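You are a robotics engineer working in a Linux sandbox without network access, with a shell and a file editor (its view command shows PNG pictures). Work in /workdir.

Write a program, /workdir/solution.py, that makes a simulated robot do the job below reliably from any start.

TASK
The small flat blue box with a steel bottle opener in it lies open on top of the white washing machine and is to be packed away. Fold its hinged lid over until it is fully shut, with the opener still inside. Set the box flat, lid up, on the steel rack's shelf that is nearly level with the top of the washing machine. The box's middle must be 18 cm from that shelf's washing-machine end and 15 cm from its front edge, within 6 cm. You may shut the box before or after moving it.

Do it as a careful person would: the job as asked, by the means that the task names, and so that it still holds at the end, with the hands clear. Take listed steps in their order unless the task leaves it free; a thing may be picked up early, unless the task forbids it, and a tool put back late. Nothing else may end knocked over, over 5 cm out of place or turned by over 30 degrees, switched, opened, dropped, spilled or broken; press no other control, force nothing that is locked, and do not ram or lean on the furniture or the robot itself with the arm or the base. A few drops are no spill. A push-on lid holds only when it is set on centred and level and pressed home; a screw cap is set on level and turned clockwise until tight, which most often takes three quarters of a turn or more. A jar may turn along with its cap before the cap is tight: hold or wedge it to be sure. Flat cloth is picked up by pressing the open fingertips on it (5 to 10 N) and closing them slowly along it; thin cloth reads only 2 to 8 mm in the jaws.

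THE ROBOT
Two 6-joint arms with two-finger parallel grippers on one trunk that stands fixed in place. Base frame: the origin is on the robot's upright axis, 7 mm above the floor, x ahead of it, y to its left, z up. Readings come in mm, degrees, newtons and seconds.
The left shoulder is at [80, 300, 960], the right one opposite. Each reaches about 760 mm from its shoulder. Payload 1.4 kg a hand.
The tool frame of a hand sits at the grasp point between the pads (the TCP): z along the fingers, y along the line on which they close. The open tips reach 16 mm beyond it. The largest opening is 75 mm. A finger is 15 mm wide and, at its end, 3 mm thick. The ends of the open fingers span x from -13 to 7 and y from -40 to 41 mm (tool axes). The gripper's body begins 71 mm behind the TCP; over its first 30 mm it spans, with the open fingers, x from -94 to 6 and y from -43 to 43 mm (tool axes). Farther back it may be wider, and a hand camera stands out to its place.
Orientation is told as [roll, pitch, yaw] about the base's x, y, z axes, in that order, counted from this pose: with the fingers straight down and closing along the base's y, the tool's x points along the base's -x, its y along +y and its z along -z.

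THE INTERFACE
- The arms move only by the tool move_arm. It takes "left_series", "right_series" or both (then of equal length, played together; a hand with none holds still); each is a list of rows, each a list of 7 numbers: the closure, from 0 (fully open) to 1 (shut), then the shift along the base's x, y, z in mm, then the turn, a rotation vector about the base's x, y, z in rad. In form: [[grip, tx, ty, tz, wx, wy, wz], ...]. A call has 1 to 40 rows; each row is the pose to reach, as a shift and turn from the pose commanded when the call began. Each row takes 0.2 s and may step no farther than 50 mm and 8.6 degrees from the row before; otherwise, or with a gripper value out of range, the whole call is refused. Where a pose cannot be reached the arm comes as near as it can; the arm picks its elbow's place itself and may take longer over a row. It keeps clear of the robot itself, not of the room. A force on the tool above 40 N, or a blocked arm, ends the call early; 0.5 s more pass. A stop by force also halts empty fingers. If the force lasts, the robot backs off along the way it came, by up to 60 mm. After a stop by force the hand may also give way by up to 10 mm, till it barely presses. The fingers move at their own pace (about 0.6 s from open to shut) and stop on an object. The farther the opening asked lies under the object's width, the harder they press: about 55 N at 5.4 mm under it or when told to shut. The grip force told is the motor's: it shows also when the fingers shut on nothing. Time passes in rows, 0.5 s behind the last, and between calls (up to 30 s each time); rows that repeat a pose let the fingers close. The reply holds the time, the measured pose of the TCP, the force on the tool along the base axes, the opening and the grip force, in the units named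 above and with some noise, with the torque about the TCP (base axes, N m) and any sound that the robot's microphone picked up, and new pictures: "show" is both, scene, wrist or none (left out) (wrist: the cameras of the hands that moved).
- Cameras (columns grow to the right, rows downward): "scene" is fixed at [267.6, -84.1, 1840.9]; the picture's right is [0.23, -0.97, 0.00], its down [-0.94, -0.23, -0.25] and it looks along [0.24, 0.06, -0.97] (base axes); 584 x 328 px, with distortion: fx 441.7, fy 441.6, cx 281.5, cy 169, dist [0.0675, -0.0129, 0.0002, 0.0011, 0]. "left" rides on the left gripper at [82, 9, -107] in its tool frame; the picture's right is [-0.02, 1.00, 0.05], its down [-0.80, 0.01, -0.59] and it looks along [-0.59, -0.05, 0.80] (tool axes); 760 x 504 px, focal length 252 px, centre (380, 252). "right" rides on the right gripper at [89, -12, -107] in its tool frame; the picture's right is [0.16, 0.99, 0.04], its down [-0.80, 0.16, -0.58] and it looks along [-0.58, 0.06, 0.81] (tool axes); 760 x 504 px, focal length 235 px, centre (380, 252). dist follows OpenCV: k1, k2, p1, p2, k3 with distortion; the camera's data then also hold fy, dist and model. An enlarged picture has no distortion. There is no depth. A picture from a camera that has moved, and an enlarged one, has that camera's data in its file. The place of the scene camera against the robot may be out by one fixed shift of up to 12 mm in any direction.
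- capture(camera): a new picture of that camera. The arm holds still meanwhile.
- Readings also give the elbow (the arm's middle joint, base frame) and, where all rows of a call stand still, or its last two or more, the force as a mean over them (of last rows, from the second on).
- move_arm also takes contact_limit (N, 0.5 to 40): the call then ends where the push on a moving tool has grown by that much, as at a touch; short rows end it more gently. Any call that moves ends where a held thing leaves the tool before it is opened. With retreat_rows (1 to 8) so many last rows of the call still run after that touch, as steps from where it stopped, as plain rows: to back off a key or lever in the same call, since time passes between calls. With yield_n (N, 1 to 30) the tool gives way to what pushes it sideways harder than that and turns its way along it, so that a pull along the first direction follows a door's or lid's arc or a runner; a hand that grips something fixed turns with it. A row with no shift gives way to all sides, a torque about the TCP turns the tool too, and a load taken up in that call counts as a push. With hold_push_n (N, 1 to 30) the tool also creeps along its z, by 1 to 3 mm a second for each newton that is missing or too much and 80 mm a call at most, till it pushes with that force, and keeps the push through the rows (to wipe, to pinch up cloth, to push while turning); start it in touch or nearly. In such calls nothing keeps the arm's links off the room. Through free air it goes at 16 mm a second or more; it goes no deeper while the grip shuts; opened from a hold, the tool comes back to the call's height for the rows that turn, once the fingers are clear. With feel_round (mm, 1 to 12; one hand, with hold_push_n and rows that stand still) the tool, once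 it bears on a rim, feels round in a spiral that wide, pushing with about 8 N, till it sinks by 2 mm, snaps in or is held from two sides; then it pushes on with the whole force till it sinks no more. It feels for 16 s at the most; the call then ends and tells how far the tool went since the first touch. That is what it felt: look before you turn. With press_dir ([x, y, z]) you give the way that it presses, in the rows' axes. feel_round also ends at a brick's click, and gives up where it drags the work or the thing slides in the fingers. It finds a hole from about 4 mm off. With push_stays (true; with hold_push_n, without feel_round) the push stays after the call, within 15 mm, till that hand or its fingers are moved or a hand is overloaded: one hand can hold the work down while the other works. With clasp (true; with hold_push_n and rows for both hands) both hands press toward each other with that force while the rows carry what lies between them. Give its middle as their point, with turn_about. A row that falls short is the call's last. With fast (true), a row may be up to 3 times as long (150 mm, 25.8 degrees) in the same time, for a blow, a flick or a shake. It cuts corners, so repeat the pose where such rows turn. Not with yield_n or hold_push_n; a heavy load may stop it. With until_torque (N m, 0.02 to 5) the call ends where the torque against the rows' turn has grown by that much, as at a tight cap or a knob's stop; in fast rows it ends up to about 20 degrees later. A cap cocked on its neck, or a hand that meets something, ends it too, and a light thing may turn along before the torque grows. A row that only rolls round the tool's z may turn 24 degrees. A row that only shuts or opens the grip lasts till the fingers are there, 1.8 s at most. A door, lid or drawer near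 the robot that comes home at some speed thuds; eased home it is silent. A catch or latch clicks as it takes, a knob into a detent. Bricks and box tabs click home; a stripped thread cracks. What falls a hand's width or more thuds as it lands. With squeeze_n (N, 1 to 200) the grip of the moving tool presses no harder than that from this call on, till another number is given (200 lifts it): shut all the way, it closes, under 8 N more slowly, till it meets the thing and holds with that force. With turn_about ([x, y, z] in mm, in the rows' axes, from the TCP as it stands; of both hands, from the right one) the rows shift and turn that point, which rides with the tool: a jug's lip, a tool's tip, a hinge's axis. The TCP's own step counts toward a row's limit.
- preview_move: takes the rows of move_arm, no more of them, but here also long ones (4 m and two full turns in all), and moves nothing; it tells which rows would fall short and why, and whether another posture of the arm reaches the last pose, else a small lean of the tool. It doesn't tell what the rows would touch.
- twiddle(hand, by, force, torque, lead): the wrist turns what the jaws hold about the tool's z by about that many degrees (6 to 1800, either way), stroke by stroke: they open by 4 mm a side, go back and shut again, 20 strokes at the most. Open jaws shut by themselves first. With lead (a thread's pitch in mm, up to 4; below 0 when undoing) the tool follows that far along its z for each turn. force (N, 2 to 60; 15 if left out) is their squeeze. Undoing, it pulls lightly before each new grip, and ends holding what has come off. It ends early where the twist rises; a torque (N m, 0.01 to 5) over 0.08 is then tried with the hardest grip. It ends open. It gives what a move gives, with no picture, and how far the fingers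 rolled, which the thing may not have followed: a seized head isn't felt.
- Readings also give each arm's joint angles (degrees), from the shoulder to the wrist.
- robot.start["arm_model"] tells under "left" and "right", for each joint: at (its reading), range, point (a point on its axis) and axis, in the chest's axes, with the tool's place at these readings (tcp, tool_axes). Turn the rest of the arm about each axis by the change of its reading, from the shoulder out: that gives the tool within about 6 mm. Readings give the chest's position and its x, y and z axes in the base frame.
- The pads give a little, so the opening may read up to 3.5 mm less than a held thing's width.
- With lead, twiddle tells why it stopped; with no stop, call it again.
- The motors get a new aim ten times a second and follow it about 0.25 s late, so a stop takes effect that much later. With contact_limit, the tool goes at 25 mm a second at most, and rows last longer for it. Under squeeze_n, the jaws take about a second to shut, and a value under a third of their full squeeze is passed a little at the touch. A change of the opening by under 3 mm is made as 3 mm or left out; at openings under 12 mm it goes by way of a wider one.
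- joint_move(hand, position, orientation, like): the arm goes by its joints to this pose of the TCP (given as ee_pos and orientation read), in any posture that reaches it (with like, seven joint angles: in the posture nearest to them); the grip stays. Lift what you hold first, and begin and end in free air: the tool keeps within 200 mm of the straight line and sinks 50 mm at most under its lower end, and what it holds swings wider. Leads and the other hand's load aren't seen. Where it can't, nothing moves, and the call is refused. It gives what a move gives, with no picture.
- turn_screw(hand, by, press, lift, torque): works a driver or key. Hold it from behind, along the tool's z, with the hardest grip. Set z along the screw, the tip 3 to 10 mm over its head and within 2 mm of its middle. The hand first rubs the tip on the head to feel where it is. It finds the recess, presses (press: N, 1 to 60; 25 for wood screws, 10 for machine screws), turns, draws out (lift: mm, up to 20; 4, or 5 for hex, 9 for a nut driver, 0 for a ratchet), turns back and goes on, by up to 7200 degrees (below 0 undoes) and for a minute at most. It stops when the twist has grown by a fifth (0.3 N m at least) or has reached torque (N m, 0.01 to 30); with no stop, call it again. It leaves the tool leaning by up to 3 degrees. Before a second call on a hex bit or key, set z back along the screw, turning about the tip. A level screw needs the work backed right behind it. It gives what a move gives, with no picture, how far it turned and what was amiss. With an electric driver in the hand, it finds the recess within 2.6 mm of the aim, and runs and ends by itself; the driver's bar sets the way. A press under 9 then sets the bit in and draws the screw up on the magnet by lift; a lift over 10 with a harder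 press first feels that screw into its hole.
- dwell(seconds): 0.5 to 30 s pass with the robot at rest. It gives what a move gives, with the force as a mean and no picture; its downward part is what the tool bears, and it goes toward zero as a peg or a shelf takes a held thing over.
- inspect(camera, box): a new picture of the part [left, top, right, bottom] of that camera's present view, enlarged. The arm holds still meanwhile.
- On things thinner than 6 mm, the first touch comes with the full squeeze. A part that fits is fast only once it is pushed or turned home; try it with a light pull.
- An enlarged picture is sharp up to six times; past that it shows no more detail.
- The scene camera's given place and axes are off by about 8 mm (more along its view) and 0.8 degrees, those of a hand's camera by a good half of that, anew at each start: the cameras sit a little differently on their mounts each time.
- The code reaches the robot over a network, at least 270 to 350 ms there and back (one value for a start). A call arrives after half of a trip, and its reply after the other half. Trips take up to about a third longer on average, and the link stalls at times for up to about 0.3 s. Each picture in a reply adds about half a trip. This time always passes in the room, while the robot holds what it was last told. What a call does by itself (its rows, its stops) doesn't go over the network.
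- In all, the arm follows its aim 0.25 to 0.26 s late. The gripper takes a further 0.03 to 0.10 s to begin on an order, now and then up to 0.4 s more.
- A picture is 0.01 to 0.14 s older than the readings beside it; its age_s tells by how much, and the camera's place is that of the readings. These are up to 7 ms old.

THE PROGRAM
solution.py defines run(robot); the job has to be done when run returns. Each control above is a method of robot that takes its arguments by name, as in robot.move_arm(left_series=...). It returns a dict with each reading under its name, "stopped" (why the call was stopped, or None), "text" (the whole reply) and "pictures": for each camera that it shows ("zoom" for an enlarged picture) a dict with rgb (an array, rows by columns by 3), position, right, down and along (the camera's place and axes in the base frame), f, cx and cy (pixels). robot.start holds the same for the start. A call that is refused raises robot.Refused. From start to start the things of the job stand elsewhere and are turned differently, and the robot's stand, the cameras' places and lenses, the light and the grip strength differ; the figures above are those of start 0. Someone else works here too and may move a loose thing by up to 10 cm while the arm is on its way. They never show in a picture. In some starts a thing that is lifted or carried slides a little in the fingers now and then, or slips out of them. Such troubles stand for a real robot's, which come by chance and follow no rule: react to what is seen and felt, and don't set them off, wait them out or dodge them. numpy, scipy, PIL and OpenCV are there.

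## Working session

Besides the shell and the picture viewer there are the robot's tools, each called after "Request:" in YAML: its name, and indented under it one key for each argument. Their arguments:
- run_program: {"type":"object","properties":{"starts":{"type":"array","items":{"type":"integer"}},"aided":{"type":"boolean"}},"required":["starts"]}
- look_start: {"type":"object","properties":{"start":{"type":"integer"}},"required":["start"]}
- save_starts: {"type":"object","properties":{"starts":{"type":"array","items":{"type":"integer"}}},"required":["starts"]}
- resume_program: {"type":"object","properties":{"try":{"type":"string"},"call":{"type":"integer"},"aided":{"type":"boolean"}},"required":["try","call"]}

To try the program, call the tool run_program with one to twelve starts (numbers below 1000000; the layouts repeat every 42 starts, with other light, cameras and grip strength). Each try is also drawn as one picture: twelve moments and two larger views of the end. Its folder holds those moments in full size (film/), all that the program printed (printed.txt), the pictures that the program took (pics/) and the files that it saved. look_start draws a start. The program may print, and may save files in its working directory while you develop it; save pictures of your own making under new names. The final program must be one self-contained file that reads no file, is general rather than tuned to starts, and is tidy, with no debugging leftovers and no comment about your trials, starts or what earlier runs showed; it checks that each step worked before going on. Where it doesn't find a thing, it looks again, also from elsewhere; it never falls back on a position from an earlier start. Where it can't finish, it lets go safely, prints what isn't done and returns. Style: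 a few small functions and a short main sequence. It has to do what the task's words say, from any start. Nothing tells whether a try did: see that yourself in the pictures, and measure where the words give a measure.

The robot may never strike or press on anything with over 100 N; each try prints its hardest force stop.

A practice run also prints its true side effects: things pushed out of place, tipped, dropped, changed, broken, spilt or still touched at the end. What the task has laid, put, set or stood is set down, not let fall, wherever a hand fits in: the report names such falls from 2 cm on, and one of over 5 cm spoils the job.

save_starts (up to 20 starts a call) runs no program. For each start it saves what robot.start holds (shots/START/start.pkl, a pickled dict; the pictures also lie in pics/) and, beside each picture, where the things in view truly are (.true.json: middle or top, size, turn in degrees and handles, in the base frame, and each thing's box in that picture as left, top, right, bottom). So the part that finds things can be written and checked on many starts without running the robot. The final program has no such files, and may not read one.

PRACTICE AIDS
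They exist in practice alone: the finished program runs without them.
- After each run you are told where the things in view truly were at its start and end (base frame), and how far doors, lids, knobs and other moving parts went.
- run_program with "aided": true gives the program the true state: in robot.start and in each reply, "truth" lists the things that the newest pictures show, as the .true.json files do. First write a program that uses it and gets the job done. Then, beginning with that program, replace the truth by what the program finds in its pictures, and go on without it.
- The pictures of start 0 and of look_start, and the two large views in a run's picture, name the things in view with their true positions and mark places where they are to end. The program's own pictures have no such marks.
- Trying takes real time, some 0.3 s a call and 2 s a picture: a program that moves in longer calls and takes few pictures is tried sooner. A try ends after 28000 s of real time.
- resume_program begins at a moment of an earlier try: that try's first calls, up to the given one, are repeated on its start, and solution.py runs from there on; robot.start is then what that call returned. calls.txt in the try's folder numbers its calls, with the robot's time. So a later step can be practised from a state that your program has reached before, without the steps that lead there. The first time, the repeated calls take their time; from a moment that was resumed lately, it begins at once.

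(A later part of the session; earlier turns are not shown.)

```bash
cd /workdir/dev && cat p1.py p3.py
```

```text
"""Packs the blue box away on the steel rack.

Shut, the box is too thick for the jaws. So it is carried open, past the rack's post, and set
down on the way for a new grip where one grip doesn't reach. On the shelf its lid is folded over
and pressed till the catch clicks. The robot looks at the box before every step.

Lengths are in mm and angles in degrees. Poses are 4 x 4 matrices in the base frame. Most
functions take whole arrays of poses or of joint angles.
"""
import itertools
from contextlib import suppress
from dataclasses import dataclass, replace
from functools import partial
from operator import attrgetter, itemgetter

import cv2
import numpy as np
from numpy.linalg import inv, norm
from scipy.ndimage import map_coordinates
from scipy.optimize import least_squares, minimize
from scipy.sparse.csgraph import dijkstra
from scipy.spatial.transform import Rotation

X, Y, Z = 0, 1, 2
CAMERAS = "scene", "left", "right"
RNG = np.random.default_rng(0)

# The furniture as blocks (two opposite corners) in the room's frame, whose origin is the shelf's
# front corner at the washing machine's end, with x toward the wall and y along the shelf.
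MACHINE_TOP, MACHINE_SEAM = 70, 45
FURNITURE = np.array([
    [[0, -30, -770], [30, 0, 1000]],                # the rack's front post
    [[0, 0, -37], [500, 1880, 0]],                  # the shelf
    [[-52, -680, -770], [500, -80, MACHINE_TOP]],   # the washing machine
    [[0, 0, 546], [500, 1880, 583]],                # the shelf above
    [[199, -1270, 525], [500, -98, 1250]]], float)  # the wall cupboard
OBSTACLES = np.array([
    [[-5, -35, -770], [35, 5, 1000]],               # the front post, with room to spare
    *FURNITURE[1:],
    [[458, -42, -770], [512, 12, 1000]],            # the rear post
    [[500, -1300, -770], [600, 1880, 1250]],        # the wall
    [[-95, -680, -770], [-52, -100, 30]],           # the machine's controls
    [[60, -1300, -770], [500, -435, 125]],          # what lies on the machine's far side
    [[0, 600, 0], [508, 1880, 300]]], float)        # what stands farther along the shelf
POST = FURNITURE[0, :, :2].mean(0)
SHELF_HEIGHT = 780                                  # roughly; where the search for it begins
GOAL = np.array([150., 180 - 30, 0])                # the shelf's end is in line with its posts

# The box at size 1, from the middle of its underside, with x along the hinge and y toward it.
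HALF_LENGTH, HALF_WIDTH, RIM, TOP, CORNER = 102, 67, 42, 72, 26
HINGE = np.array([0, 69, 43.3])
LID_RESTS = AJAR, UPRIGHT, WIDE_OPEN = 2, 75, 105    # the angles at which the loose lid stays


class Setback(Exception):
    """A step has not worked."""


# ---------------------------------------------------------------- geometry

def turn(axis, angle):
    i, j = (axis + 1) % 3, (axis + 2) % 3
    pose = np.tile(np.eye(4), np.shape(angle) + (1, 1))
    pose[..., i, i] = pose[..., j, j] = np.cos(np.radians(angle))
    pose[..., j, i] = np.sin(np.radians(angle))
    pose[..., i, j] = -pose[..., j, i]
    return pose


def shift(x, y, z):
    pose = np.tile(np.eye(4), np.broadcast(x, y, z).shape + (1, 1))
    pose[..., X, 3], pose[..., Y, 3], pose[..., Z, 3] = x, y, z
    return pose


def about(point, rotation):
    return shift(*point) @ rotation @ shift(*-point)


def apply(pose, points):
    return points @ np.swapaxes(pose[..., :3, :3], -1, -2) + pose[..., None, :3, 3]


def level(place):
    """The level pose of a place (x, y, z, yaw)."""
    x, y, z, yaw = np.moveaxis(np.asarray(place, float), -1, 0)
    return shift(x, y, z) @ turn(Z, yaw)


def place_of(pose):
    return np.r_[pose[:3, 3], np.degrees(np.arctan2(pose[Y, X], pose[X, X]))]


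def grid(*values):
    return np.array(list(itertools.product(*map(np.atleast_1d, values))), float)


def along(path, shares, scale=1):
    """The points at these shares of a path's length."""
    lengths = np.r_[0, np.cumsum(norm(np.diff(path / scale, axis=0), axis=1) + 1e-9)]
    return np.transpose([np.interp(shares, lengths / lengths[-1], column) for column in path.T])


def wrap(angle):
    return (angle + 180) % 360 - 180


@dataclass
class Box:
    pose: np.ndarray
    size: float
    lid: float

    def lid_pose(self):
        """The frame that turns with the lid and is the box's own when it is shut."""
        return self.pose @ about(HINGE * self.size, turn(X, -self.lid))

    def points(self, of_base, of_lid):
        return apply(self.pose, of_base * self.size), apply(self.lid_pose(), of_lid * self.size)

    def is_like(self, other):
        return norm((self.pose - other.pose) * [100, 0, 0, 1]) < 30 and abs(self.lid - other.lid) < 12



# ---------------------------------------------------------------- the arms and their elbow room

SIDES = {"left": 1, "right": -1}
TCP = np.array([44, 0, 166.3])
LIMITS = np.array([[-148, -88, 24, -88, -88, -118], [148, 118, 175, 88, 88, 118]])
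STIFFNESS = np.array([80, 80, 80, 20, 10, 10])      # of the joints, N m per rad
PARKED = np.array([100, -10, 120, 60, 0, 0])        # for the left arm
TUCKED = np.concatenate([grid(range(-100, 101, 20), -50, 130, 60, 60 * s, -45 * s) for s in (-1, 1)])
TRUNK = np.array([                                  # as the left arm has it
    [[-70, -420, 0], [180, 420, 893]],              # the plate that bears the arms
    [[-60, -30, 0], [0, 30, 1600]],                 # the neck
    [[-120, -130, 1420], [80, 130, 1700]],          # the head
    [[-60, -700, 0], [130, -200, 1350]]], float)    # the other arm, parked

# Balls (x, y, z, radius) that fill the upper arm, the forearm, the wrist and the hand.
LINK_BALLS = [
    np.r_[grid(0, 0, (60, 130), 48), grid(0, (-14, 14), 195, 42), grid(0, (-32, 32), 264, 43)],
    np.array([[-50, 0, 42, 78], [-60, 0, 110, 60], [-60, 0, 160, 48], [-60, 0, 210, 45]]),
    np.array([[0, 18, 0, 36], [0, -18, 0, 36], [-35, 0, 35, 34], [-66, 0, 74, 38]]),
    np.r_[grid(-44, 0, (-175, -125), 36), grid((-76, -44, -12), (-30, 30), -85, 24),
          [[94, 0, -116, 28], [50, 0, -114, 14], [20, 0, -114, 14]]]]


def finger_balls(openings):
    """Balls that fill the fingers at one opening, or at each of several."""
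    return np.concatenate([grid(x, np.outer((-1, 1), np.divide(openings, 2) + r).ravel(), z, r)
                           for x, z, r in ((-5, 2, 1), ((-5, -35), -25, 6), ((-12, -38, -64), -55, 13))])


def joints_of(side, reply):
    first, second, _, *others = reply[side + "_joint angles"]
    return (np.r_[first, second, others] - [0, 0, 0, 0, 90, 0]) * np.where([1, 0, 0, 0, 1, 1], -SIDES[side], 1)


def links(side, joints):
    q = np.moveaxis(joints, -1, 0)
    upper = shift(60, 300 * SIDES[side], 960) @ turn(Z, q[0]) @ shift(20, 0, 0) @ turn(Y, q[1])
    fore = upper @ shift(0, 0, 264) @ turn(Y, q[2])
    wrist = fore @ shift(-60, 0, 245) @ turn(Y, q[3])
    return upper, fore, wrist, wrist @ shift(0, 0, 74) @ turn(X, q[4]) @ turn(Z, q[5]) @ shift(*TCP)


def tool_pose(side, joints):
    return links(side, joints)[-1]


def joints_for(side, tool):
    """The joint angles for a pose of the tool; nan where it is too far."""
    x, y, z = np.moveaxis((tool @ shift(*-TCP))[..., :3, 3] - [60, 300 * SIDES[side], 960], -1, 0)
    yaw = np.arctan2(y, x)
    tool = turn(Z, -np.degrees(yaw)) @ tool
    pitch = np.arctan2(tool[..., X, Z], tool[..., Z, Z])
    out, up = np.hypot(x, y) - 20 - 74 * np.sin(pitch), z - 74 * np.cos(pitch)
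    upper, fore = 264, np.hypot(60, 245)
    cosine = (out ** 2 + up ** 2 - upper ** 2 - fore ** 2) / (2 * upper * fore)
    bend = np.arccos(np.where(abs(cosine) < 1, cosine, np.nan))
    shoulder = np.arctan2(out, up) - np.arctan2(fore * np.sin(bend), upper + fore * cosine)
    elbow = bend + np.arctan2(60, 245)
    roll, twist = -np.arcsin(tool[..., Y, Z].clip(-1, 1)), np.arctan2(tool[..., Y, X], tool[..., Y, Y])
    return wrap(np.degrees(np.stack([yaw, shoulder, elbow, pitch - shoulder - elbow, roll, twist], -1)))


def corner_distance(*gaps):
    """The distance from a solid, given the distances from its faces."""
    gaps = np.array(gaps)
    return norm(gaps.clip(0), axis=0) + gaps.max(0).clip(None, 0)


def block_distance(points, blocks):
    points = np.float32(np.moveaxis(points, -1, 0)).copy()
    return np.min([corner_distance(*(np.maximum(a - p, p - b) for p, a, b in zip(points, *block)))
                   for block in np.float32(blocks)], 0)


def box_distance(points, box, hollow=False):
    """The distance from the box's two trays, the base and the lid; below 0 inside them."""
    nearest = np.inf
    for pose, floor in ((box.pose, 0), (box.lid_pose(), TOP)):
        x, y, z = np.moveaxis(apply(inv(pose), points) / box.size, -1, 0)
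        out = corner_distance(abs(x) - HALF_LENGTH + CORNER, abs(y) - HALF_WIDTH + CORNER) - CORNER
        beyond = abs(z - (floor + RIM) / 2) - abs(floor - RIM) / 2
        walls = np.minimum(np.hypot(out, beyond.clip(0)), np.hypot(out.clip(0), z - floor))
        nearest = np.minimum(nearest, walls if hollow else corner_distance(out, beyond))
    return nearest * box.size


def nearness(gap):
    """1 at a touch, 0.3 at 10 mm and 0.03 at 45 mm."""
    return (1 + gap.clip(0) / 20) ** -3 - gap.clip(None, 0) / 7


def arm_risk(room, side, joints, opening, box=None):
    """How near postures come to touching anything, to a joint's stop, or to having the wrist right
    above the shoulder, where the arm could spin round. From 1 on they won't do."""
    margin = np.minimum(joints - LIMITS[0], LIMITS[1] - joints) * [2, 2, 1, 2, 2, 2]
    risk, valid = np.full(joints.shape[:-1], 99.), (margin > -10).all(-1)
    frames = links(side, joints[valid])
    balls = LINK_BALLS + [finger_balls(opening)]
    centres = np.concatenate([apply(frames[min(i, 3)], b[:, :3]) for i, b in enumerate(balls)], -2)
    gap = np.minimum(block_distance(apply(inv(room), centres), OBSTACLES),
                     block_distance(centres * [1, SIDES[side], 1], TRUNK))
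    own = block_distance(apply(inv(frames[0]), centres[:, 12:]), [[[-50, -50, -70], [50, 50, 264]]])
    gap[:, 12:] = np.minimum(gap[:, 12:], own)
    if box:
        gap = np.minimum(gap, box_distance(centres, box) - 10)
    ahead = 20 + np.sin(np.radians(joints[valid][:, 1:4].cumsum(1) - [0, 14, 0])) @ [264, 252, 74]
    gaps = np.c_[gap - np.concatenate(balls)[:, 3], margin[valid], ahead - 60]
    risk[valid] = norm(nearness(gaps), 3, axis=-1)
    return risk


def box_risk(room, box):
    """How near a box, or each of an array of them, comes to touching the furniture or the robot."""
    points = np.concatenate(box.points(*(shell[::5] for shell in SHELLS)), -2)
    gap = np.minimum(block_distance(apply(inv(room), points), OBSTACLES), block_distance(points, TRUNK))
    post = box_distance(apply(room, grid(*POST, range(0, 400, 25))), box) - 21
    return nearness(np.minimum(gap.min(-1) - 8, post.min(-1) - 25))


# ---------------------------------------------------------------- planning

LIFT = shift(-15, 0, 40)    # from standing to being carried
STANDOFF = 80       # how far from its work a hand stops to look
FALLS_SHUT = 50     # an angle from which the lid sinks by itself
STAYS_OPEN = 95     # and one from which it can't
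FINGERTIPS = np.array([-3, 0, 16])


@dataclass
class Grasp:
    on_lid: bool
    point: tuple        # on the box at size 1
    axes: np.ndarray    # the tool's

    @property
    def opening(self):
        return 75 if self.on_lid else 44

    @property
    def effort(self):
        """The cost of a carry; held by the lid and off its middle, the box tends to turn in the jaws."""
        return 1 + abs(self.point[X]) / 150 if self.on_lid else 1.1

    def tool(self, box, back=0):
        """The tool's pose at the box, or drawn back from it."""
        frame = box.lid_pose() if self.on_lid else box.pose
        return frame @ shift(*np.multiply(self.point, box.size)) @ self.axes @ shift(0, 0, -back)

    def fits(self, box):
        balls = np.r_[LINK_BALLS[-1], finger_balls(self.opening)]
        centres = apply(self.tool(box), balls[:, :3])
        gaps = np.minimum(box_distance(centres, box, hollow=True), centres[:, Z] - box.pose[Z, 3])
        return (gaps > balls[:, 3] + 8).all()


def all_grasps():
    """Pinches of the base's sloping walls, and grips across the lid's thickness."""
    walls = [(False, (x * s, y, 28), turn(Z, way * s) @ turn(X, 187)) for s in (-1, 1)
             for x, y, way in ((55, -64, 0), (99, -25, 90), (99, 5, 90))]
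    edges = [(True, (x, y, 57), turn(Z, way) @ turn(X, -90)) for x, y, way in (
        (-77, -15, -90), (-70, -35, -45), (-45, -42, 0), (0, -42, 0), (45, -42, 0), (70, -35, 45), (77, -15, 90))]
    return [Grasp(on_lid, point, axes @ turn(Y, pitch) @ turn(Z, flip)) for on_lid, point, axes in walls + edges
            for pitch, flip in grid((-45, -35, -20, 0, 20, 35, 45), (0, 180))]


def lifted(box):
    return Box(LIFT @ box.pose, box.size, WIDE_OPEN)


def left_of_post(room, side, joints, box):
    """Whether the arm passes left of the post on its way to the box."""
    chain = np.array([(inv(room) @ frame)[..., :2, 3] for frame in (*links(side, joints), box.pose)])
    chain = (chain - POST) @ [1, 1j]
    return np.angle(chain[1:] * chain[:-1].conj()).sum(0) < 0


@dataclass
class Stroke:
    risk: float
    side: str
    tools: np.ndarray


def plan_stroke(room, boxes, points, tip=FINGERTIPS, pointing=(0, 0, -0.2)):
    """The best way to lead a tip, given in the shut hand's frame, from a little way back through
    points, while the box is as in boxes. points has a row for each stage, a column for each choice.
    The longer the vector pointing is, the more it matters that the fingers point that way."""
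    pitch, roll, twist = grid(range(90, 181, 15), range(-60, 61, 30), range(-90, 91, 30)).T
    strokes = {}
    for side, sign in SIDES.items():
        x, y, _ = points[0].mean(0) - [60, 300 * sign, 0]
        axes = turn(Z, np.degrees(np.arctan2(y, x))) @ turn(Y, pitch) @ turn(X, roll) @ turn(Z, twist)
        tools = [(shift(*stage.T)[:, None] @ axes @ shift(*-tip)).reshape(-1, 4, 4) for stage in points]
        tools = np.array([tools[0] @ shift(0, 0, -50), *tools])
        risk = np.max([arm_risk(room, side, joints, 0, box)
                       for joints, box in zip(joints_for(side, tools), [boxes[0], *boxes])], 0)
        costs = risk - tools[0, :, :3, Z] @ pointing
        strokes[costs.min()] = Stroke(risk[costs.argmin()], side, tools[:, costs.argmin()])
    return strokes[min(strokes)]


def plan_folding(room, box):
    """A stroke that pushes the lid forward till it sinks by its own weight."""
    angles = np.linspace(box.lid + 25, FALLS_SHUT, 4)
    points = [apply(replace(box, lid=a).lid_pose(), grid((-60, 0, 60), -36, TOP) * box.size) for a in angles]
    return plan_stroke(room, [replace(box, lid=a - 25) for a in angles], points)


def plan_opening(room, box):
    """A level stroke that pushes an upright lid back till it falls wide open."""
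    stages = (-25, box.lid), (10, 92), (45, 108), (80, 124)
    points = [apply(box.pose, grid((-60, 0, 60), y, 160) * box.size) for y, _ in stages]
    return plan_stroke(room, [replace(box, lid=a) for _, a in stages], points)


def plan_reopening(room, box):
    """A stroke up the box's front, which catches a fallen lid by its rim and lifts it over."""
    stages = [(0, -95, 28), (0, -62, 28), *grid(np.linspace(8, STAYS_OPEN, 5), -45, RIM)]
    points = [apply(replace(box, lid=a).lid_pose(), grid((-50, 50), y, z) * box.size) for a, y, z in stages]
    ahead = [replace(box, pose=box.pose @ shift(0, y + 95, 0), lid=a) for a, y, _ in stages]
    return plan_stroke(room, ahead, points, pointing=box.pose[:3, Y])


def plan_press(room, box):
    """A stroke down to just above the folded lid, by its catch."""
    return plan_stroke(room, [replace(box, lid=0)], [apply(box.pose, grid((-30, 0, 30), -42, TOP + 15) * box.size)])


def shutting_risk(room, box):
    return max(plan_folding(room, box).risk, plan_press(room, box).risk)


def shortest_way(nodes, risk_of, spread):
    """The cheapest chain of straight moves from the first node to the second."""
    lengths = norm((nodes - nodes[:, None]) / spread, axis=-1)
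    a, b = np.nonzero(np.triu(lengths <= np.sort(lengths)[:, :10].max(1), 1) | (np.arange(len(nodes)) < 2))
    costs = np.zeros_like(lengths)
    costs[a, b] = lengths[a, b] * (1 + 20 * risk_of(np.linspace(nodes[a], nodes[b], 16)).mean(0)) + 1e-3
    after, chain = dijkstra(costs, directed=False, indices=1, return_predecessors=True)[1], [0]
    while chain[-1] != 1:
        chain.append(after[chain[-1]])
    return nodes[chain]


def relaxed(path, risk_of, spread):
    """The path pulled taut and away from all that it comes near."""
    def whole(x):
        return np.r_[path[:1], x.reshape(-1, len(spread)) * spread, path[-1:]]

    def cost(x):
        steps = np.diff(whole(x) / spread, axis=0)
        risk = 3 * risk_of(whole(x)[1:-1, None] + 1e-3 * np.r_[[0 * spread], np.diag(spread)])
        slope = (risk[:, 1:] - risk[:, :1]) / 1e-3 - 2 * tension * np.diff(steps, axis=0)
        return tension * (steps ** 2).sum() + risk[:, 0].sum(), slope.ravel()

    tension = 4 * len(path) / (1 + norm(np.diff(path / spread, axis=0), axis=1).sum()) ** 1.5
    x = (path[1:-1] / spread).ravel()
    return whole(minimize(cost, x, jac=True, method="L-BFGS-B", options={"maxfun": 80}).x)


def find_route(start, end, risk_of, spread, detours=()):
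    """A clear path between two postures or places. spread is how far each coordinate may stray
    from the straight way, and detours are more points to try."""
    spread = np.array(spread, float)
    for count in (0, 40, 150, 400):
        nodes = np.linspace(start, end, 8 * count) + RNG.normal(size=(8 * count, len(spread))) * spread
        nodes = np.array([start, end, *detours[:count], *RNG.permutation(nodes[risk_of(nodes) < 0.5])[:count]])
        path = along(shortest_way(nodes, risk_of, spread), np.linspace(0, 1, 40), spread)
        path = relaxed(path, risk_of, spread)
        risk = risk_of(np.linspace(path[:-1], path[1:], 4)).max(0)
        at_the_ends = np.maximum(np.minimum.accumulate(risk), np.minimum.accumulate(risk[::-1])[::-1])
        if (risk < np.maximum(0.2 + count / 1000, at_the_ends + 0.1)).all():
            return path
    raise Setback("there is no clear way for the arm")


def plan_carry(room, side, grasp, box, target):
    """Postures that carry the box, level, from above where it stands to above its target."""
    def carried(places):
        boxes = Box(level(places), box.size, WIDE_OPEN)
        return boxes, joints_for(side, grasp.tool(boxes))

    def risk_of(places):
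        boxes, joints = carried(places)
        return arm_risk(room, side, joints, 20) + box_risk(room, boxes)

    ends = np.array([place_of(lifted(b).pose) for b in (box, target)])
    held = inv(grasp.tool(lifted(box))) @ lifted(box).pose
    direct = tool_pose(side, np.linspace(*carried(ends)[1], 20)) @ held
    ends[:, 3] = np.unwrap([place_of(pose)[3] for pose in direct], period=360)[[0, -1]]
    return carried(find_route(*ends, risk_of, [130, 100, 40, 30]))[1]


def price(risk):
    """What a risk costs, where one more leg of the way costs about 1."""
    return np.where(risk < 1, risk + 5 * risk ** 2, np.inf)


@dataclass
class Leg:
    cost: float     # with all that follows
    side: str
    grasp: Grasp
    target: Box
    path: np.ndarray = None


class Transfers:
    """For each place where the box can stand, what it takes to get it from there to the goal.
    A leg of the way is made with one hand and one grasp. A hold is that hand and grasp, with the
    arm passing either right or left of the post."""

    def __init__(self, room, size):
        yaws = range(-180, 180, 15)
        goals = grid(GOAL[X] + [0, -12, 12], GOAL[Y] + [0, -12, 12], 0, yaws)
        places = np.r_[goals, grid(range(70, 400, 45), range(70, 300, 45), 0, yaws),
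                       grid(range(30, 400, 45), range(-330, -149, 45), MACHINE_TOP, yaws)]
        self.room, self.boxes = room, Box(room @ level(places), size, WIDE_OPEN)
        self.grips = [(side, grasp) for side in SIDES for grasp in all_grasps()
                      if grasp.fits(Box(np.eye(4), size, WIDE_OPEN))]
        self.effort = np.array([grasp.effort + np.where(np.eye(2), 0, self.round_the_post(side))
                                for side, grasp in self.grips])
        self.costs = self.costs_at(self.boxes) + price(box_risk(room, lifted(self.boxes)))
        shutting = [shutting_risk(room, Box(pose, size, WIDE_OPEN)) for pose in self.boxes.pose[:len(yaws)]]
        self.to_go = np.full(len(places), np.inf)
        self.to_go[:len(goals)] = price(np.resize(shutting, len(goals))) + norm(goals[:, :3] - GOAL, axis=1) / 80
        for _ in range(3):
            onward = (self.effort + (self.costs + self.to_go).min(-1)[:, None]).min(-1)
            self.to_go = np.minimum(self.to_go, (self.costs + onward[..., None]).min((0, 1)))

    def round_the_post(self, side):
        """The extra cost of carrying the box round the front of the post."""
        return 0.8 if norm(self.room[:2, 3] - [60, 300 * SIDES[side]]) > 400 else np.inf

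    def costs_at(self, box):
        """For each hold, the cost of taking up or setting down the box."""
        risks = []
        for side, grasp in self.grips:
            joints = joints_for(side, np.array([grasp.tool(box), grasp.tool(box, STANDOFF), grasp.tool(lifted(box))]))
            risk = arm_risk(self.room, side, joints, grasp.opening).max(0)
            left = left_of_post(self.room, side, joints[0], box)
            risks.append([np.where(left, np.inf, risk), np.where(left, risk, np.inf)])
        return price(np.array(risks))

    def next_legs(self, box):
        """The legs that can begin where the box stands, the best first."""
        legs = []
        for (side, grasp), taking, effort, setting in zip(self.grips, self.costs_at(box), self.effort, self.costs):
            if taking.min() < np.inf and grasp.fits(box) and (grasp.on_lid or box.lid > STAYS_OPEN):
                for costs in taking.min() + effort[taking.argmin(), :, None] + setting + self.to_go:
                    target = replace(self.boxes, pose=self.boxes.pose[costs.argmin()])
                    legs.append(Leg(costs.min(), side, grasp, target))
        return sorted((leg for leg in legs if leg.cost < np.inf), key=attrgetter("cost"))
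```

```bash
cd /workdir/dev && cat p4.py
```

```text
# ---------------------------------------------------------------- acting

BRISK, STEADY, SLOW = 36, 20, 12    # top speeds, in mm a row
BOX_WEIGHT = 2.5                    # N


class Arm:
    def __init__(self, robot, side):
        self.robot, self.side, self.reply = robot, side, robot.start
        self.aim, self.opening, self.clicked = self.joints, 75, False
        self.misread = np.eye(4)    # the hand's pose as it is read, in the true hand's frame

    @property
    def joints(self):
        return joints_of(self.side, self.reply)

    @property
    def tool(self):
        return tool_pose(self.side, self.joints)

    @property
    def width(self):
        return self.reply[self.side + "_gripper_width"]

    def send(self, postures):
        postures = np.clip(postures, LIMITS[0] + 1, LIMITS[1] - 1)
        start, tools = tool_pose(self.side, self.aim), tool_pose(self.side, postures)
        turns = Rotation.from_matrix((tools @ inv(start))[:, :3, :3]).as_rotvec()
        rows = np.c_[np.full(len(tools), 1 - self.opening / 75), (tools - start)[:, :3, 3], turns]
        try:
            self.reply, self.aim = self.robot.move_arm(**{self.side + "_series": rows.tolist()}), postures[-1]
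        except self.robot.Refused as refusal:
            raise Setback(f"a move was refused ({refusal})") from refusal
        self.clicked |= "click" in str(self.reply.get("heard"))
        log_move(self, postures)  #D
        if self.reply["stopped"] or "out of reach" in self.reply["text"]:
            self.aim = self.joints
            raise Setback(f"the {self.side} arm stopped short ({self.reply['stopped'] or 'out of reach'})")

    def follow(self, path, speed):
        """Goes along a path of postures, easing in and out of every call."""
        path = along(np.r_[[self.aim], path], np.linspace(0, 1, 500))
        steps = norm(np.diff(tool_pose(self.side, path), axis=0) * [200, 200, 200, 1], axis=(1, 2))
        lengths = np.r_[0, np.cumsum(np.maximum(steps, 5 * abs(np.diff(path, axis=0)).max(1)))]
        calls = int(1.6 * lengths[-1] / speed / 38) + 1
        rows = int(1.6 * lengths[-1] / speed / calls) + 2
        eased = np.sin(np.linspace(0, np.pi / 2, rows + 1)[1:]) ** 2
        for call in range(calls):
            self.send(np.transpose([np.interp((call + eased) / calls * lengths[-1], lengths, q) for q in path.T]))

    def retrace(self, path):
        """Goes back along a path from where the arm has stopped, even if it is stopped again."""
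        for _ in range(3):
            with suppress(Setback):
                return self.follow(path[norm(path - self.joints, axis=1).argmin()::-1], STEADY)

    def settle(self, posture, within=3):
        """Aims beyond a posture till the soft joints are there."""
        for _ in range(4):
            if "leant on" in self.reply["text"]:
                raise Setback(f"the {self.side} arm touches something")
            if norm((self.tool - tool_pose(self.side, posture)) * [60, 60, 60, 1]) < within:
                break
            self.follow([posture + (self.aim - self.joints).clip(-8, 8)], SLOW)

    def posture_for(self, tool):
        """The readings at which the hand truly has this pose, as nearly as the joints allow."""
        def miss(joints):
            return ((tool_pose(self.side, joints) - tool @ self.misread) * [30, 30, 30, 1]).ravel()
        guess, (low, high) = joints_for(self.side, tool), LIMITS + [[2], [-2]]
        guess = np.where(np.isnan(guess), self.joints, guess).clip(low + 1, high - 1)
        return least_squares(miss, guess, bounds=(low, high)).x

    def reach(self, tool):
        posture = self.posture_for(tool)
        self.follow([posture], SLOW)
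        self.settle(posture)

    def grip(self, opening):
        self.opening = opening
        self.send([self.aim] * 4)

    def let_go(self, opening):
        """Relaxes, opens and draws straight back."""
        self.follow([self.joints], SLOW)
        self.grip(opening)
        tool = self.tool @ inv(self.misread)
        self.follow([self.posture_for(tool @ shift(0, 0, -back)) for back in (STANDOFF / 2, STANDOFF)], SLOW)

    def strain(self, postures, point, force):
        """How far beyond postures to aim, so that a point of the hand pulls upward with a force."""
        def height(joints):
            return (tool_pose(self.side, joints) @ shift(*point))[..., Z, 3] / 1000
        postures = np.asarray(postures)[..., None, :]
        levers = (height(postures + np.eye(6)) - height(postures)) / np.radians(1)
        return np.degrees(force * levers / STIFFNESS)


class Job:
    """The robot and what it knows of the room and the box."""

    def __init__(self, robot):
        self.robot, self.arms = robot, {side: Arm(robot, side) for side in SIDES}
        self.survey()
        self.box, self.tried = None, []
        with suppress(Setback):
            self.box = search_box([self.scene_outline(shot(robot.start, "scene"))], self.room, None)[0].box
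        log_room(self)  #D

    def survey(self, *pictures):
        """Finds the room in the first pictures and these."""
        first = [shot(self.robot.start, camera) for camera in CAMERAS]
        _, self.room, self.scene_error = find_room([*first, *pictures])

    def capture(self, camera):
        readings = self.arms[camera].reply if camera in SIDES else {}
        return shot({**readings, **self.robot.capture(camera=camera)}, camera)

    def scene_outline(self, picture):
        """The outline in a picture of the scene camera, set right by what the room has shown."""
        fix = inv(self.scene_error)
        picture.update({name: fix[:3, :3] @ picture[name] for name in ("right", "down", "along")},
                       position=apply(fix, picture["position"])[0], errors=picture["errors"] / 2)
        return Outline(picture, self.room)

    def hand_outline(self, side):
        return Outline(self.capture(side), self.room)

    def travel(self, side, posture, opening):
        """Moves an empty hand. Its jaws open or shut where they have the most room."""
        arm = self.arms[side]
        sweep = np.unique(np.linspace(arm.opening, opening, 3))
        risk_of = partial(arm_risk, self.room, side, opening=sweep, box=self.box)
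        path = find_route(arm.joints, posture, risk_of, [30, 35, 40, 40, 30, 40], TUCKED)[1:]
        try:
            if opening != arm.opening:
                clearest = risk_of(path).clip(0.03).argmin()
                arm.follow(path[:clearest + 1], BRISK)
                arm.grip(opening)
                path = path[clearest:]
            arm.follow(path, BRISK)
        except Setback:
            arm.retrace(path)
            raise

    def park(self, *sides):
        for side in sides:
            parked = PARKED * [SIDES[side], 1, 1, 1, 1, 1]
            if norm(self.arms[side].aim - parked) > 10:
                self.travel(side, parked, self.arms[side].opening)

    def bring(self, side, tool, opening):
        """Brings one hand to a pose, with the other arm out of the way."""
        self.park(*SIDES.keys() - {side})
        self.travel(side, joints_for(side, tool), opening)
        return self.arms[side]

    def latched(self):
        return any(arm.clicked for arm in self.arms.values())

    def off_goal(self):
        return norm((inv(self.room) @ self.box.pose)[:3, 3] - GOAL)


def scene_close_up(job):
    """The box's outline in an enlarged scene picture."""
    outline = job.scene_outline(job.capture("scene"))
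    corners = outline.pixels.min(0) - 40, outline.pixels.max(0) + 40
    frame = np.clip(corners, 0, outline.picture["rgb"].shape[1::-1]).astype(int)
    return job.scene_outline(shot(job.robot.inspect(camera="scene", box=frame.ravel().tolist()), "zoom"))


def look_from_afar(job, spot):
    view = plan_stroke(job.room, [job.box], spot[None, None], tip=np.array([0, 0, 200]))
    if view.risk >= 1:
        raise Setback("no hand can look there")
    job.bring(view.side, view.tools[0], 0)
    return job.hand_outline(view.side)


def find_box(job):
    """Looks for the box with the scene camera and a hand's, from more places if need be."""
    job.park(*SIDES)
    outlines, spots = [], list(apply(job.room, np.array([GOAL + [0, 0, 70], [110, -240, 140], [220, -40, 110]])))
    if job.box:
        spots.insert(0, job.box.pose[:3, 3] + [0, 0, 70])
    with suppress(Setback):
        outlines.append(scene_close_up(job))
        sighting, lead = search_box(outlines, job.room, job.box)
        log_box(job, f"scene lead {lead:.2f}", sighting)  #D
        if sighting.match > 0.7:
            job.box = sighting.box
            spots.insert(0, job.box.pose[:3, 3] + [0, 0, 70])
    for spot in spots:
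        with suppress(Setback):
            outline = look_from_afar(job, spot)
            sighting, lead = search_box([outline, *outlines], job.room, job.box)
            log_box(job, f"afar lead {lead:.2f}", sighting)  #D
            if sighting.score > 0.55:
                outlines.insert(0, outline)
                if lead * len(outlines) > 0.2:
                    job.box = sighting.box
                    return
    raise Setback("the box is not to be found")


def look_all_round(job):
    job.survey(*map(job.capture, CAMERAS))
    find_box(job)


def look_closely(job, arm, doubt=12):
    """Finds the box in the camera of a hand next to it. doubt: by how much it may be off."""
    last, sighting = job.box, track_box(job.hand_outline(arm.side), job.box, doubt)
    log_box(job, "close", sighting)  #D
    if sighting.score < 0.33:
        raise Setback("the box doesn't look as it should")
    job.box, arm.misread = sighting.box, inv(arm.tool) @ sighting.error @ arm.tool
    if not job.box.is_like(last):
        raise Setback("the box has moved")


def begin_stroke(job, stroke):
    """Brings the shut hand to a stroke's start. Gives the arm and the poses for the box as it is."""
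    if stroke.risk >= 1.5:
        raise Setback("the lid is out of reach")
    planned = job.box.pose
    arm = job.bring(stroke.side, stroke.tools[0], 0)
    look_closely(job, arm)
    return arm, job.box.pose @ inv(planned) @ stroke.tools


def swing_lid(job, stroke, ends_at):
    arm, tools = begin_stroke(job, stroke)
    arm.reach(tools[1])
    path = [arm.posture_for(tool) for tool in tools]
    arm.follow(path[2:], SLOW)
    arm.follow(path[-2:-5:-1], STEADY)
    job.box = replace(job.box, lid=ends_at)
    look_closely(job, arm)


def press_lid(job):
    """Presses the folded lid harder and harder till its catch clicks."""
    arm, (above, near) = begin_stroke(job, plan_press(job.room, job.box))
    arm.reach(near)
    touch = arm.posture_for(shift(0, 0, -15) @ near)
    arm.follow([touch + arm.strain(touch, FINGERTIPS, -4)], SLOW)
    touch = arm.joints
    with suppress(Setback):
        for force in range(8, 45, 4):
            if not job.latched():
                arm.follow([touch + arm.strain(touch, FINGERTIPS, -force)], STEADY)
                log("force", force) if job.latched() else 0  #D
    arm.follow([touch, arm.posture_for(above)], STEADY)
    if not job.latched():
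        raise Setback("the catch has not clicked")
    job.box = replace(job.box, lid=0)
    look_closely(job, arm)


def choose_leg(job, legs):
    """The best leg for which there is a clear path; rather not with a grasp that has been tried."""
    for leg in sorted(legs, key=lambda leg: leg.cost + 0.3 * job.tried.count((leg.side, leg.grasp.point)) ** 2)[:12]:
        with suppress(Setback):
            leg.path = plan_carry(job.room, leg.side, leg.grasp, job.box, leg.target)
            job.tried.append((leg.side, leg.grasp.point))
            log_leg(job, leg)  #D
            return leg
    raise Setback("no grasp gets the box to its place")


def holds(arm, grasp):
    return 20 < arm.width < 40 if grasp.on_lid else 0.8 < arm.width < 10


def check_grip(arm, grasp):
    if not holds(arm, grasp):
        raise Setback("the box is not in the jaws")


def convey(job, arm, leg):
    """Grips the box, carries it to the leg's target and lowers it till it stands.
    Where the arm is stopped on the way, it puts the box back."""
    grasp, start = leg.grasp, replace(job.box, lid=WIDE_OPEN)
    held = inv(grasp.tool(start)) @ start.pose
    middle = apply(held, np.array([0, 25, 50]))[0]
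    path = np.array([arm.posture_for(tool) for tool in tool_pose(leg.side, leg.path)])
    aims = path + arm.strain(path, middle, BOX_WEIGHT)
    arm.grip(0)
    check_grip(arm, grasp)
    log_true(job, "gripped", job.box)  #D
    try:
        arm.follow([arm.posture_for(grasp.tool(start)), aims[0]], SLOW)
        arm.settle(path[0], 6)
        check_grip(arm, grasp)
        log_true(job, "lifted", lifted(job.box), arm, path[0])  #D
        arm.follow(aims[2:], STEADY)
        log_true(job, "over", lifted(leg.target), arm, path[-1])  #D
        check_grip(arm, grasp)
        job.box = leg.target
    except Setback:
        arm.grip(0)
        job.box = replace(start, pose=inv(LIFT) @ arm.tool @ held)
        check_grip(arm, grasp)
        arm.retrace(aims)
        job.box = start
    down = arm.posture_for(grasp.tool(job.box))
    arm.follow([down + arm.strain(down, middle, -1)], SLOW)
    log_true(job, "down", job.box, arm, down)  #D


def carry_box(job, leg):
    """Takes the box one leg of its way."""
    arm = job.bring(leg.side, leg.grasp.tool(job.box, STANDOFF), leg.grasp.opening)
    look_closely(job, arm)
    try:
        arm.reach(leg.grasp.tool(job.box, STANDOFF / 2))
        look_closely(job, arm)
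        arm.reach(leg.grasp.tool(job.box))
        convey(job, arm, leg)
    finally:
        arm.let_go(leg.grasp.opening)
    look_closely(job, arm, doubt=30)


def move_box(job):
    """Does the next thing that gets the box nearer to its place."""
    transfers = Transfers(job.room, job.box.size)
    legs = transfers.next_legs(job.box)
    if job.box.lid < STAYS_OPEN:
        stroke = plan_opening(job.room, job.box)
        later = transfers.next_legs(replace(job.box, lid=WIDE_OPEN))
        if later and later[0].cost + price(stroke.risk) + 0.1 < (legs[0].cost if legs else np.inf):
            return swing_lid(job, stroke, WIDE_OPEN)
    carry_box(job, choose_leg(job, legs))


def fold_lid(job):
    swing_lid(job, plan_folding(job.room, job.box), AJAR)


def reopen_lid(job):
    swing_lid(job, plan_reopening(job.room, job.box), WIDE_OPEN)


def next_step(job):
    """The step to take next; None once the box is shut."""
    if job.box.lid > FALLS_SHUT:
        return fold_lid if job.off_goal() < 30 and shutting_risk(job.room, job.box) < 1.5 else move_box
    if not job.latched():
        return press_lid if job.off_goal() < 50 else reopen_lid


def shortfalls(job):
    if not job.box:
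        return ["the box has not been found"]
    checks = {"the box is not at its place": job.off_goal() < 60, "its lid is not shut": job.latched()}
    return [words for words, met in checks.items() if not met]


def run(robot):
    robot = log_robot(robot)  #D
    job, step, patience = Job(robot), find_box, 40
    while step and patience > 0:
        try:
            log("STEP", step.__name__)  #D
            step(job)
            step, patience = next_step(job), patience - 1
            step = log_step(job, step)  #D
        except Setback as setback:
            print(f"Looking again: {setback}.")
            if log_setback(setback): return  #D
            step, patience = look_all_round if step is find_box else find_box, patience - 3
    for side in SIDES:
        with suppress(Setback):
            job.park(side)
    print(f"Not done: {' and '.join(shortfalls(job))}." if shortfalls(job) else "The box is packed away.")
```

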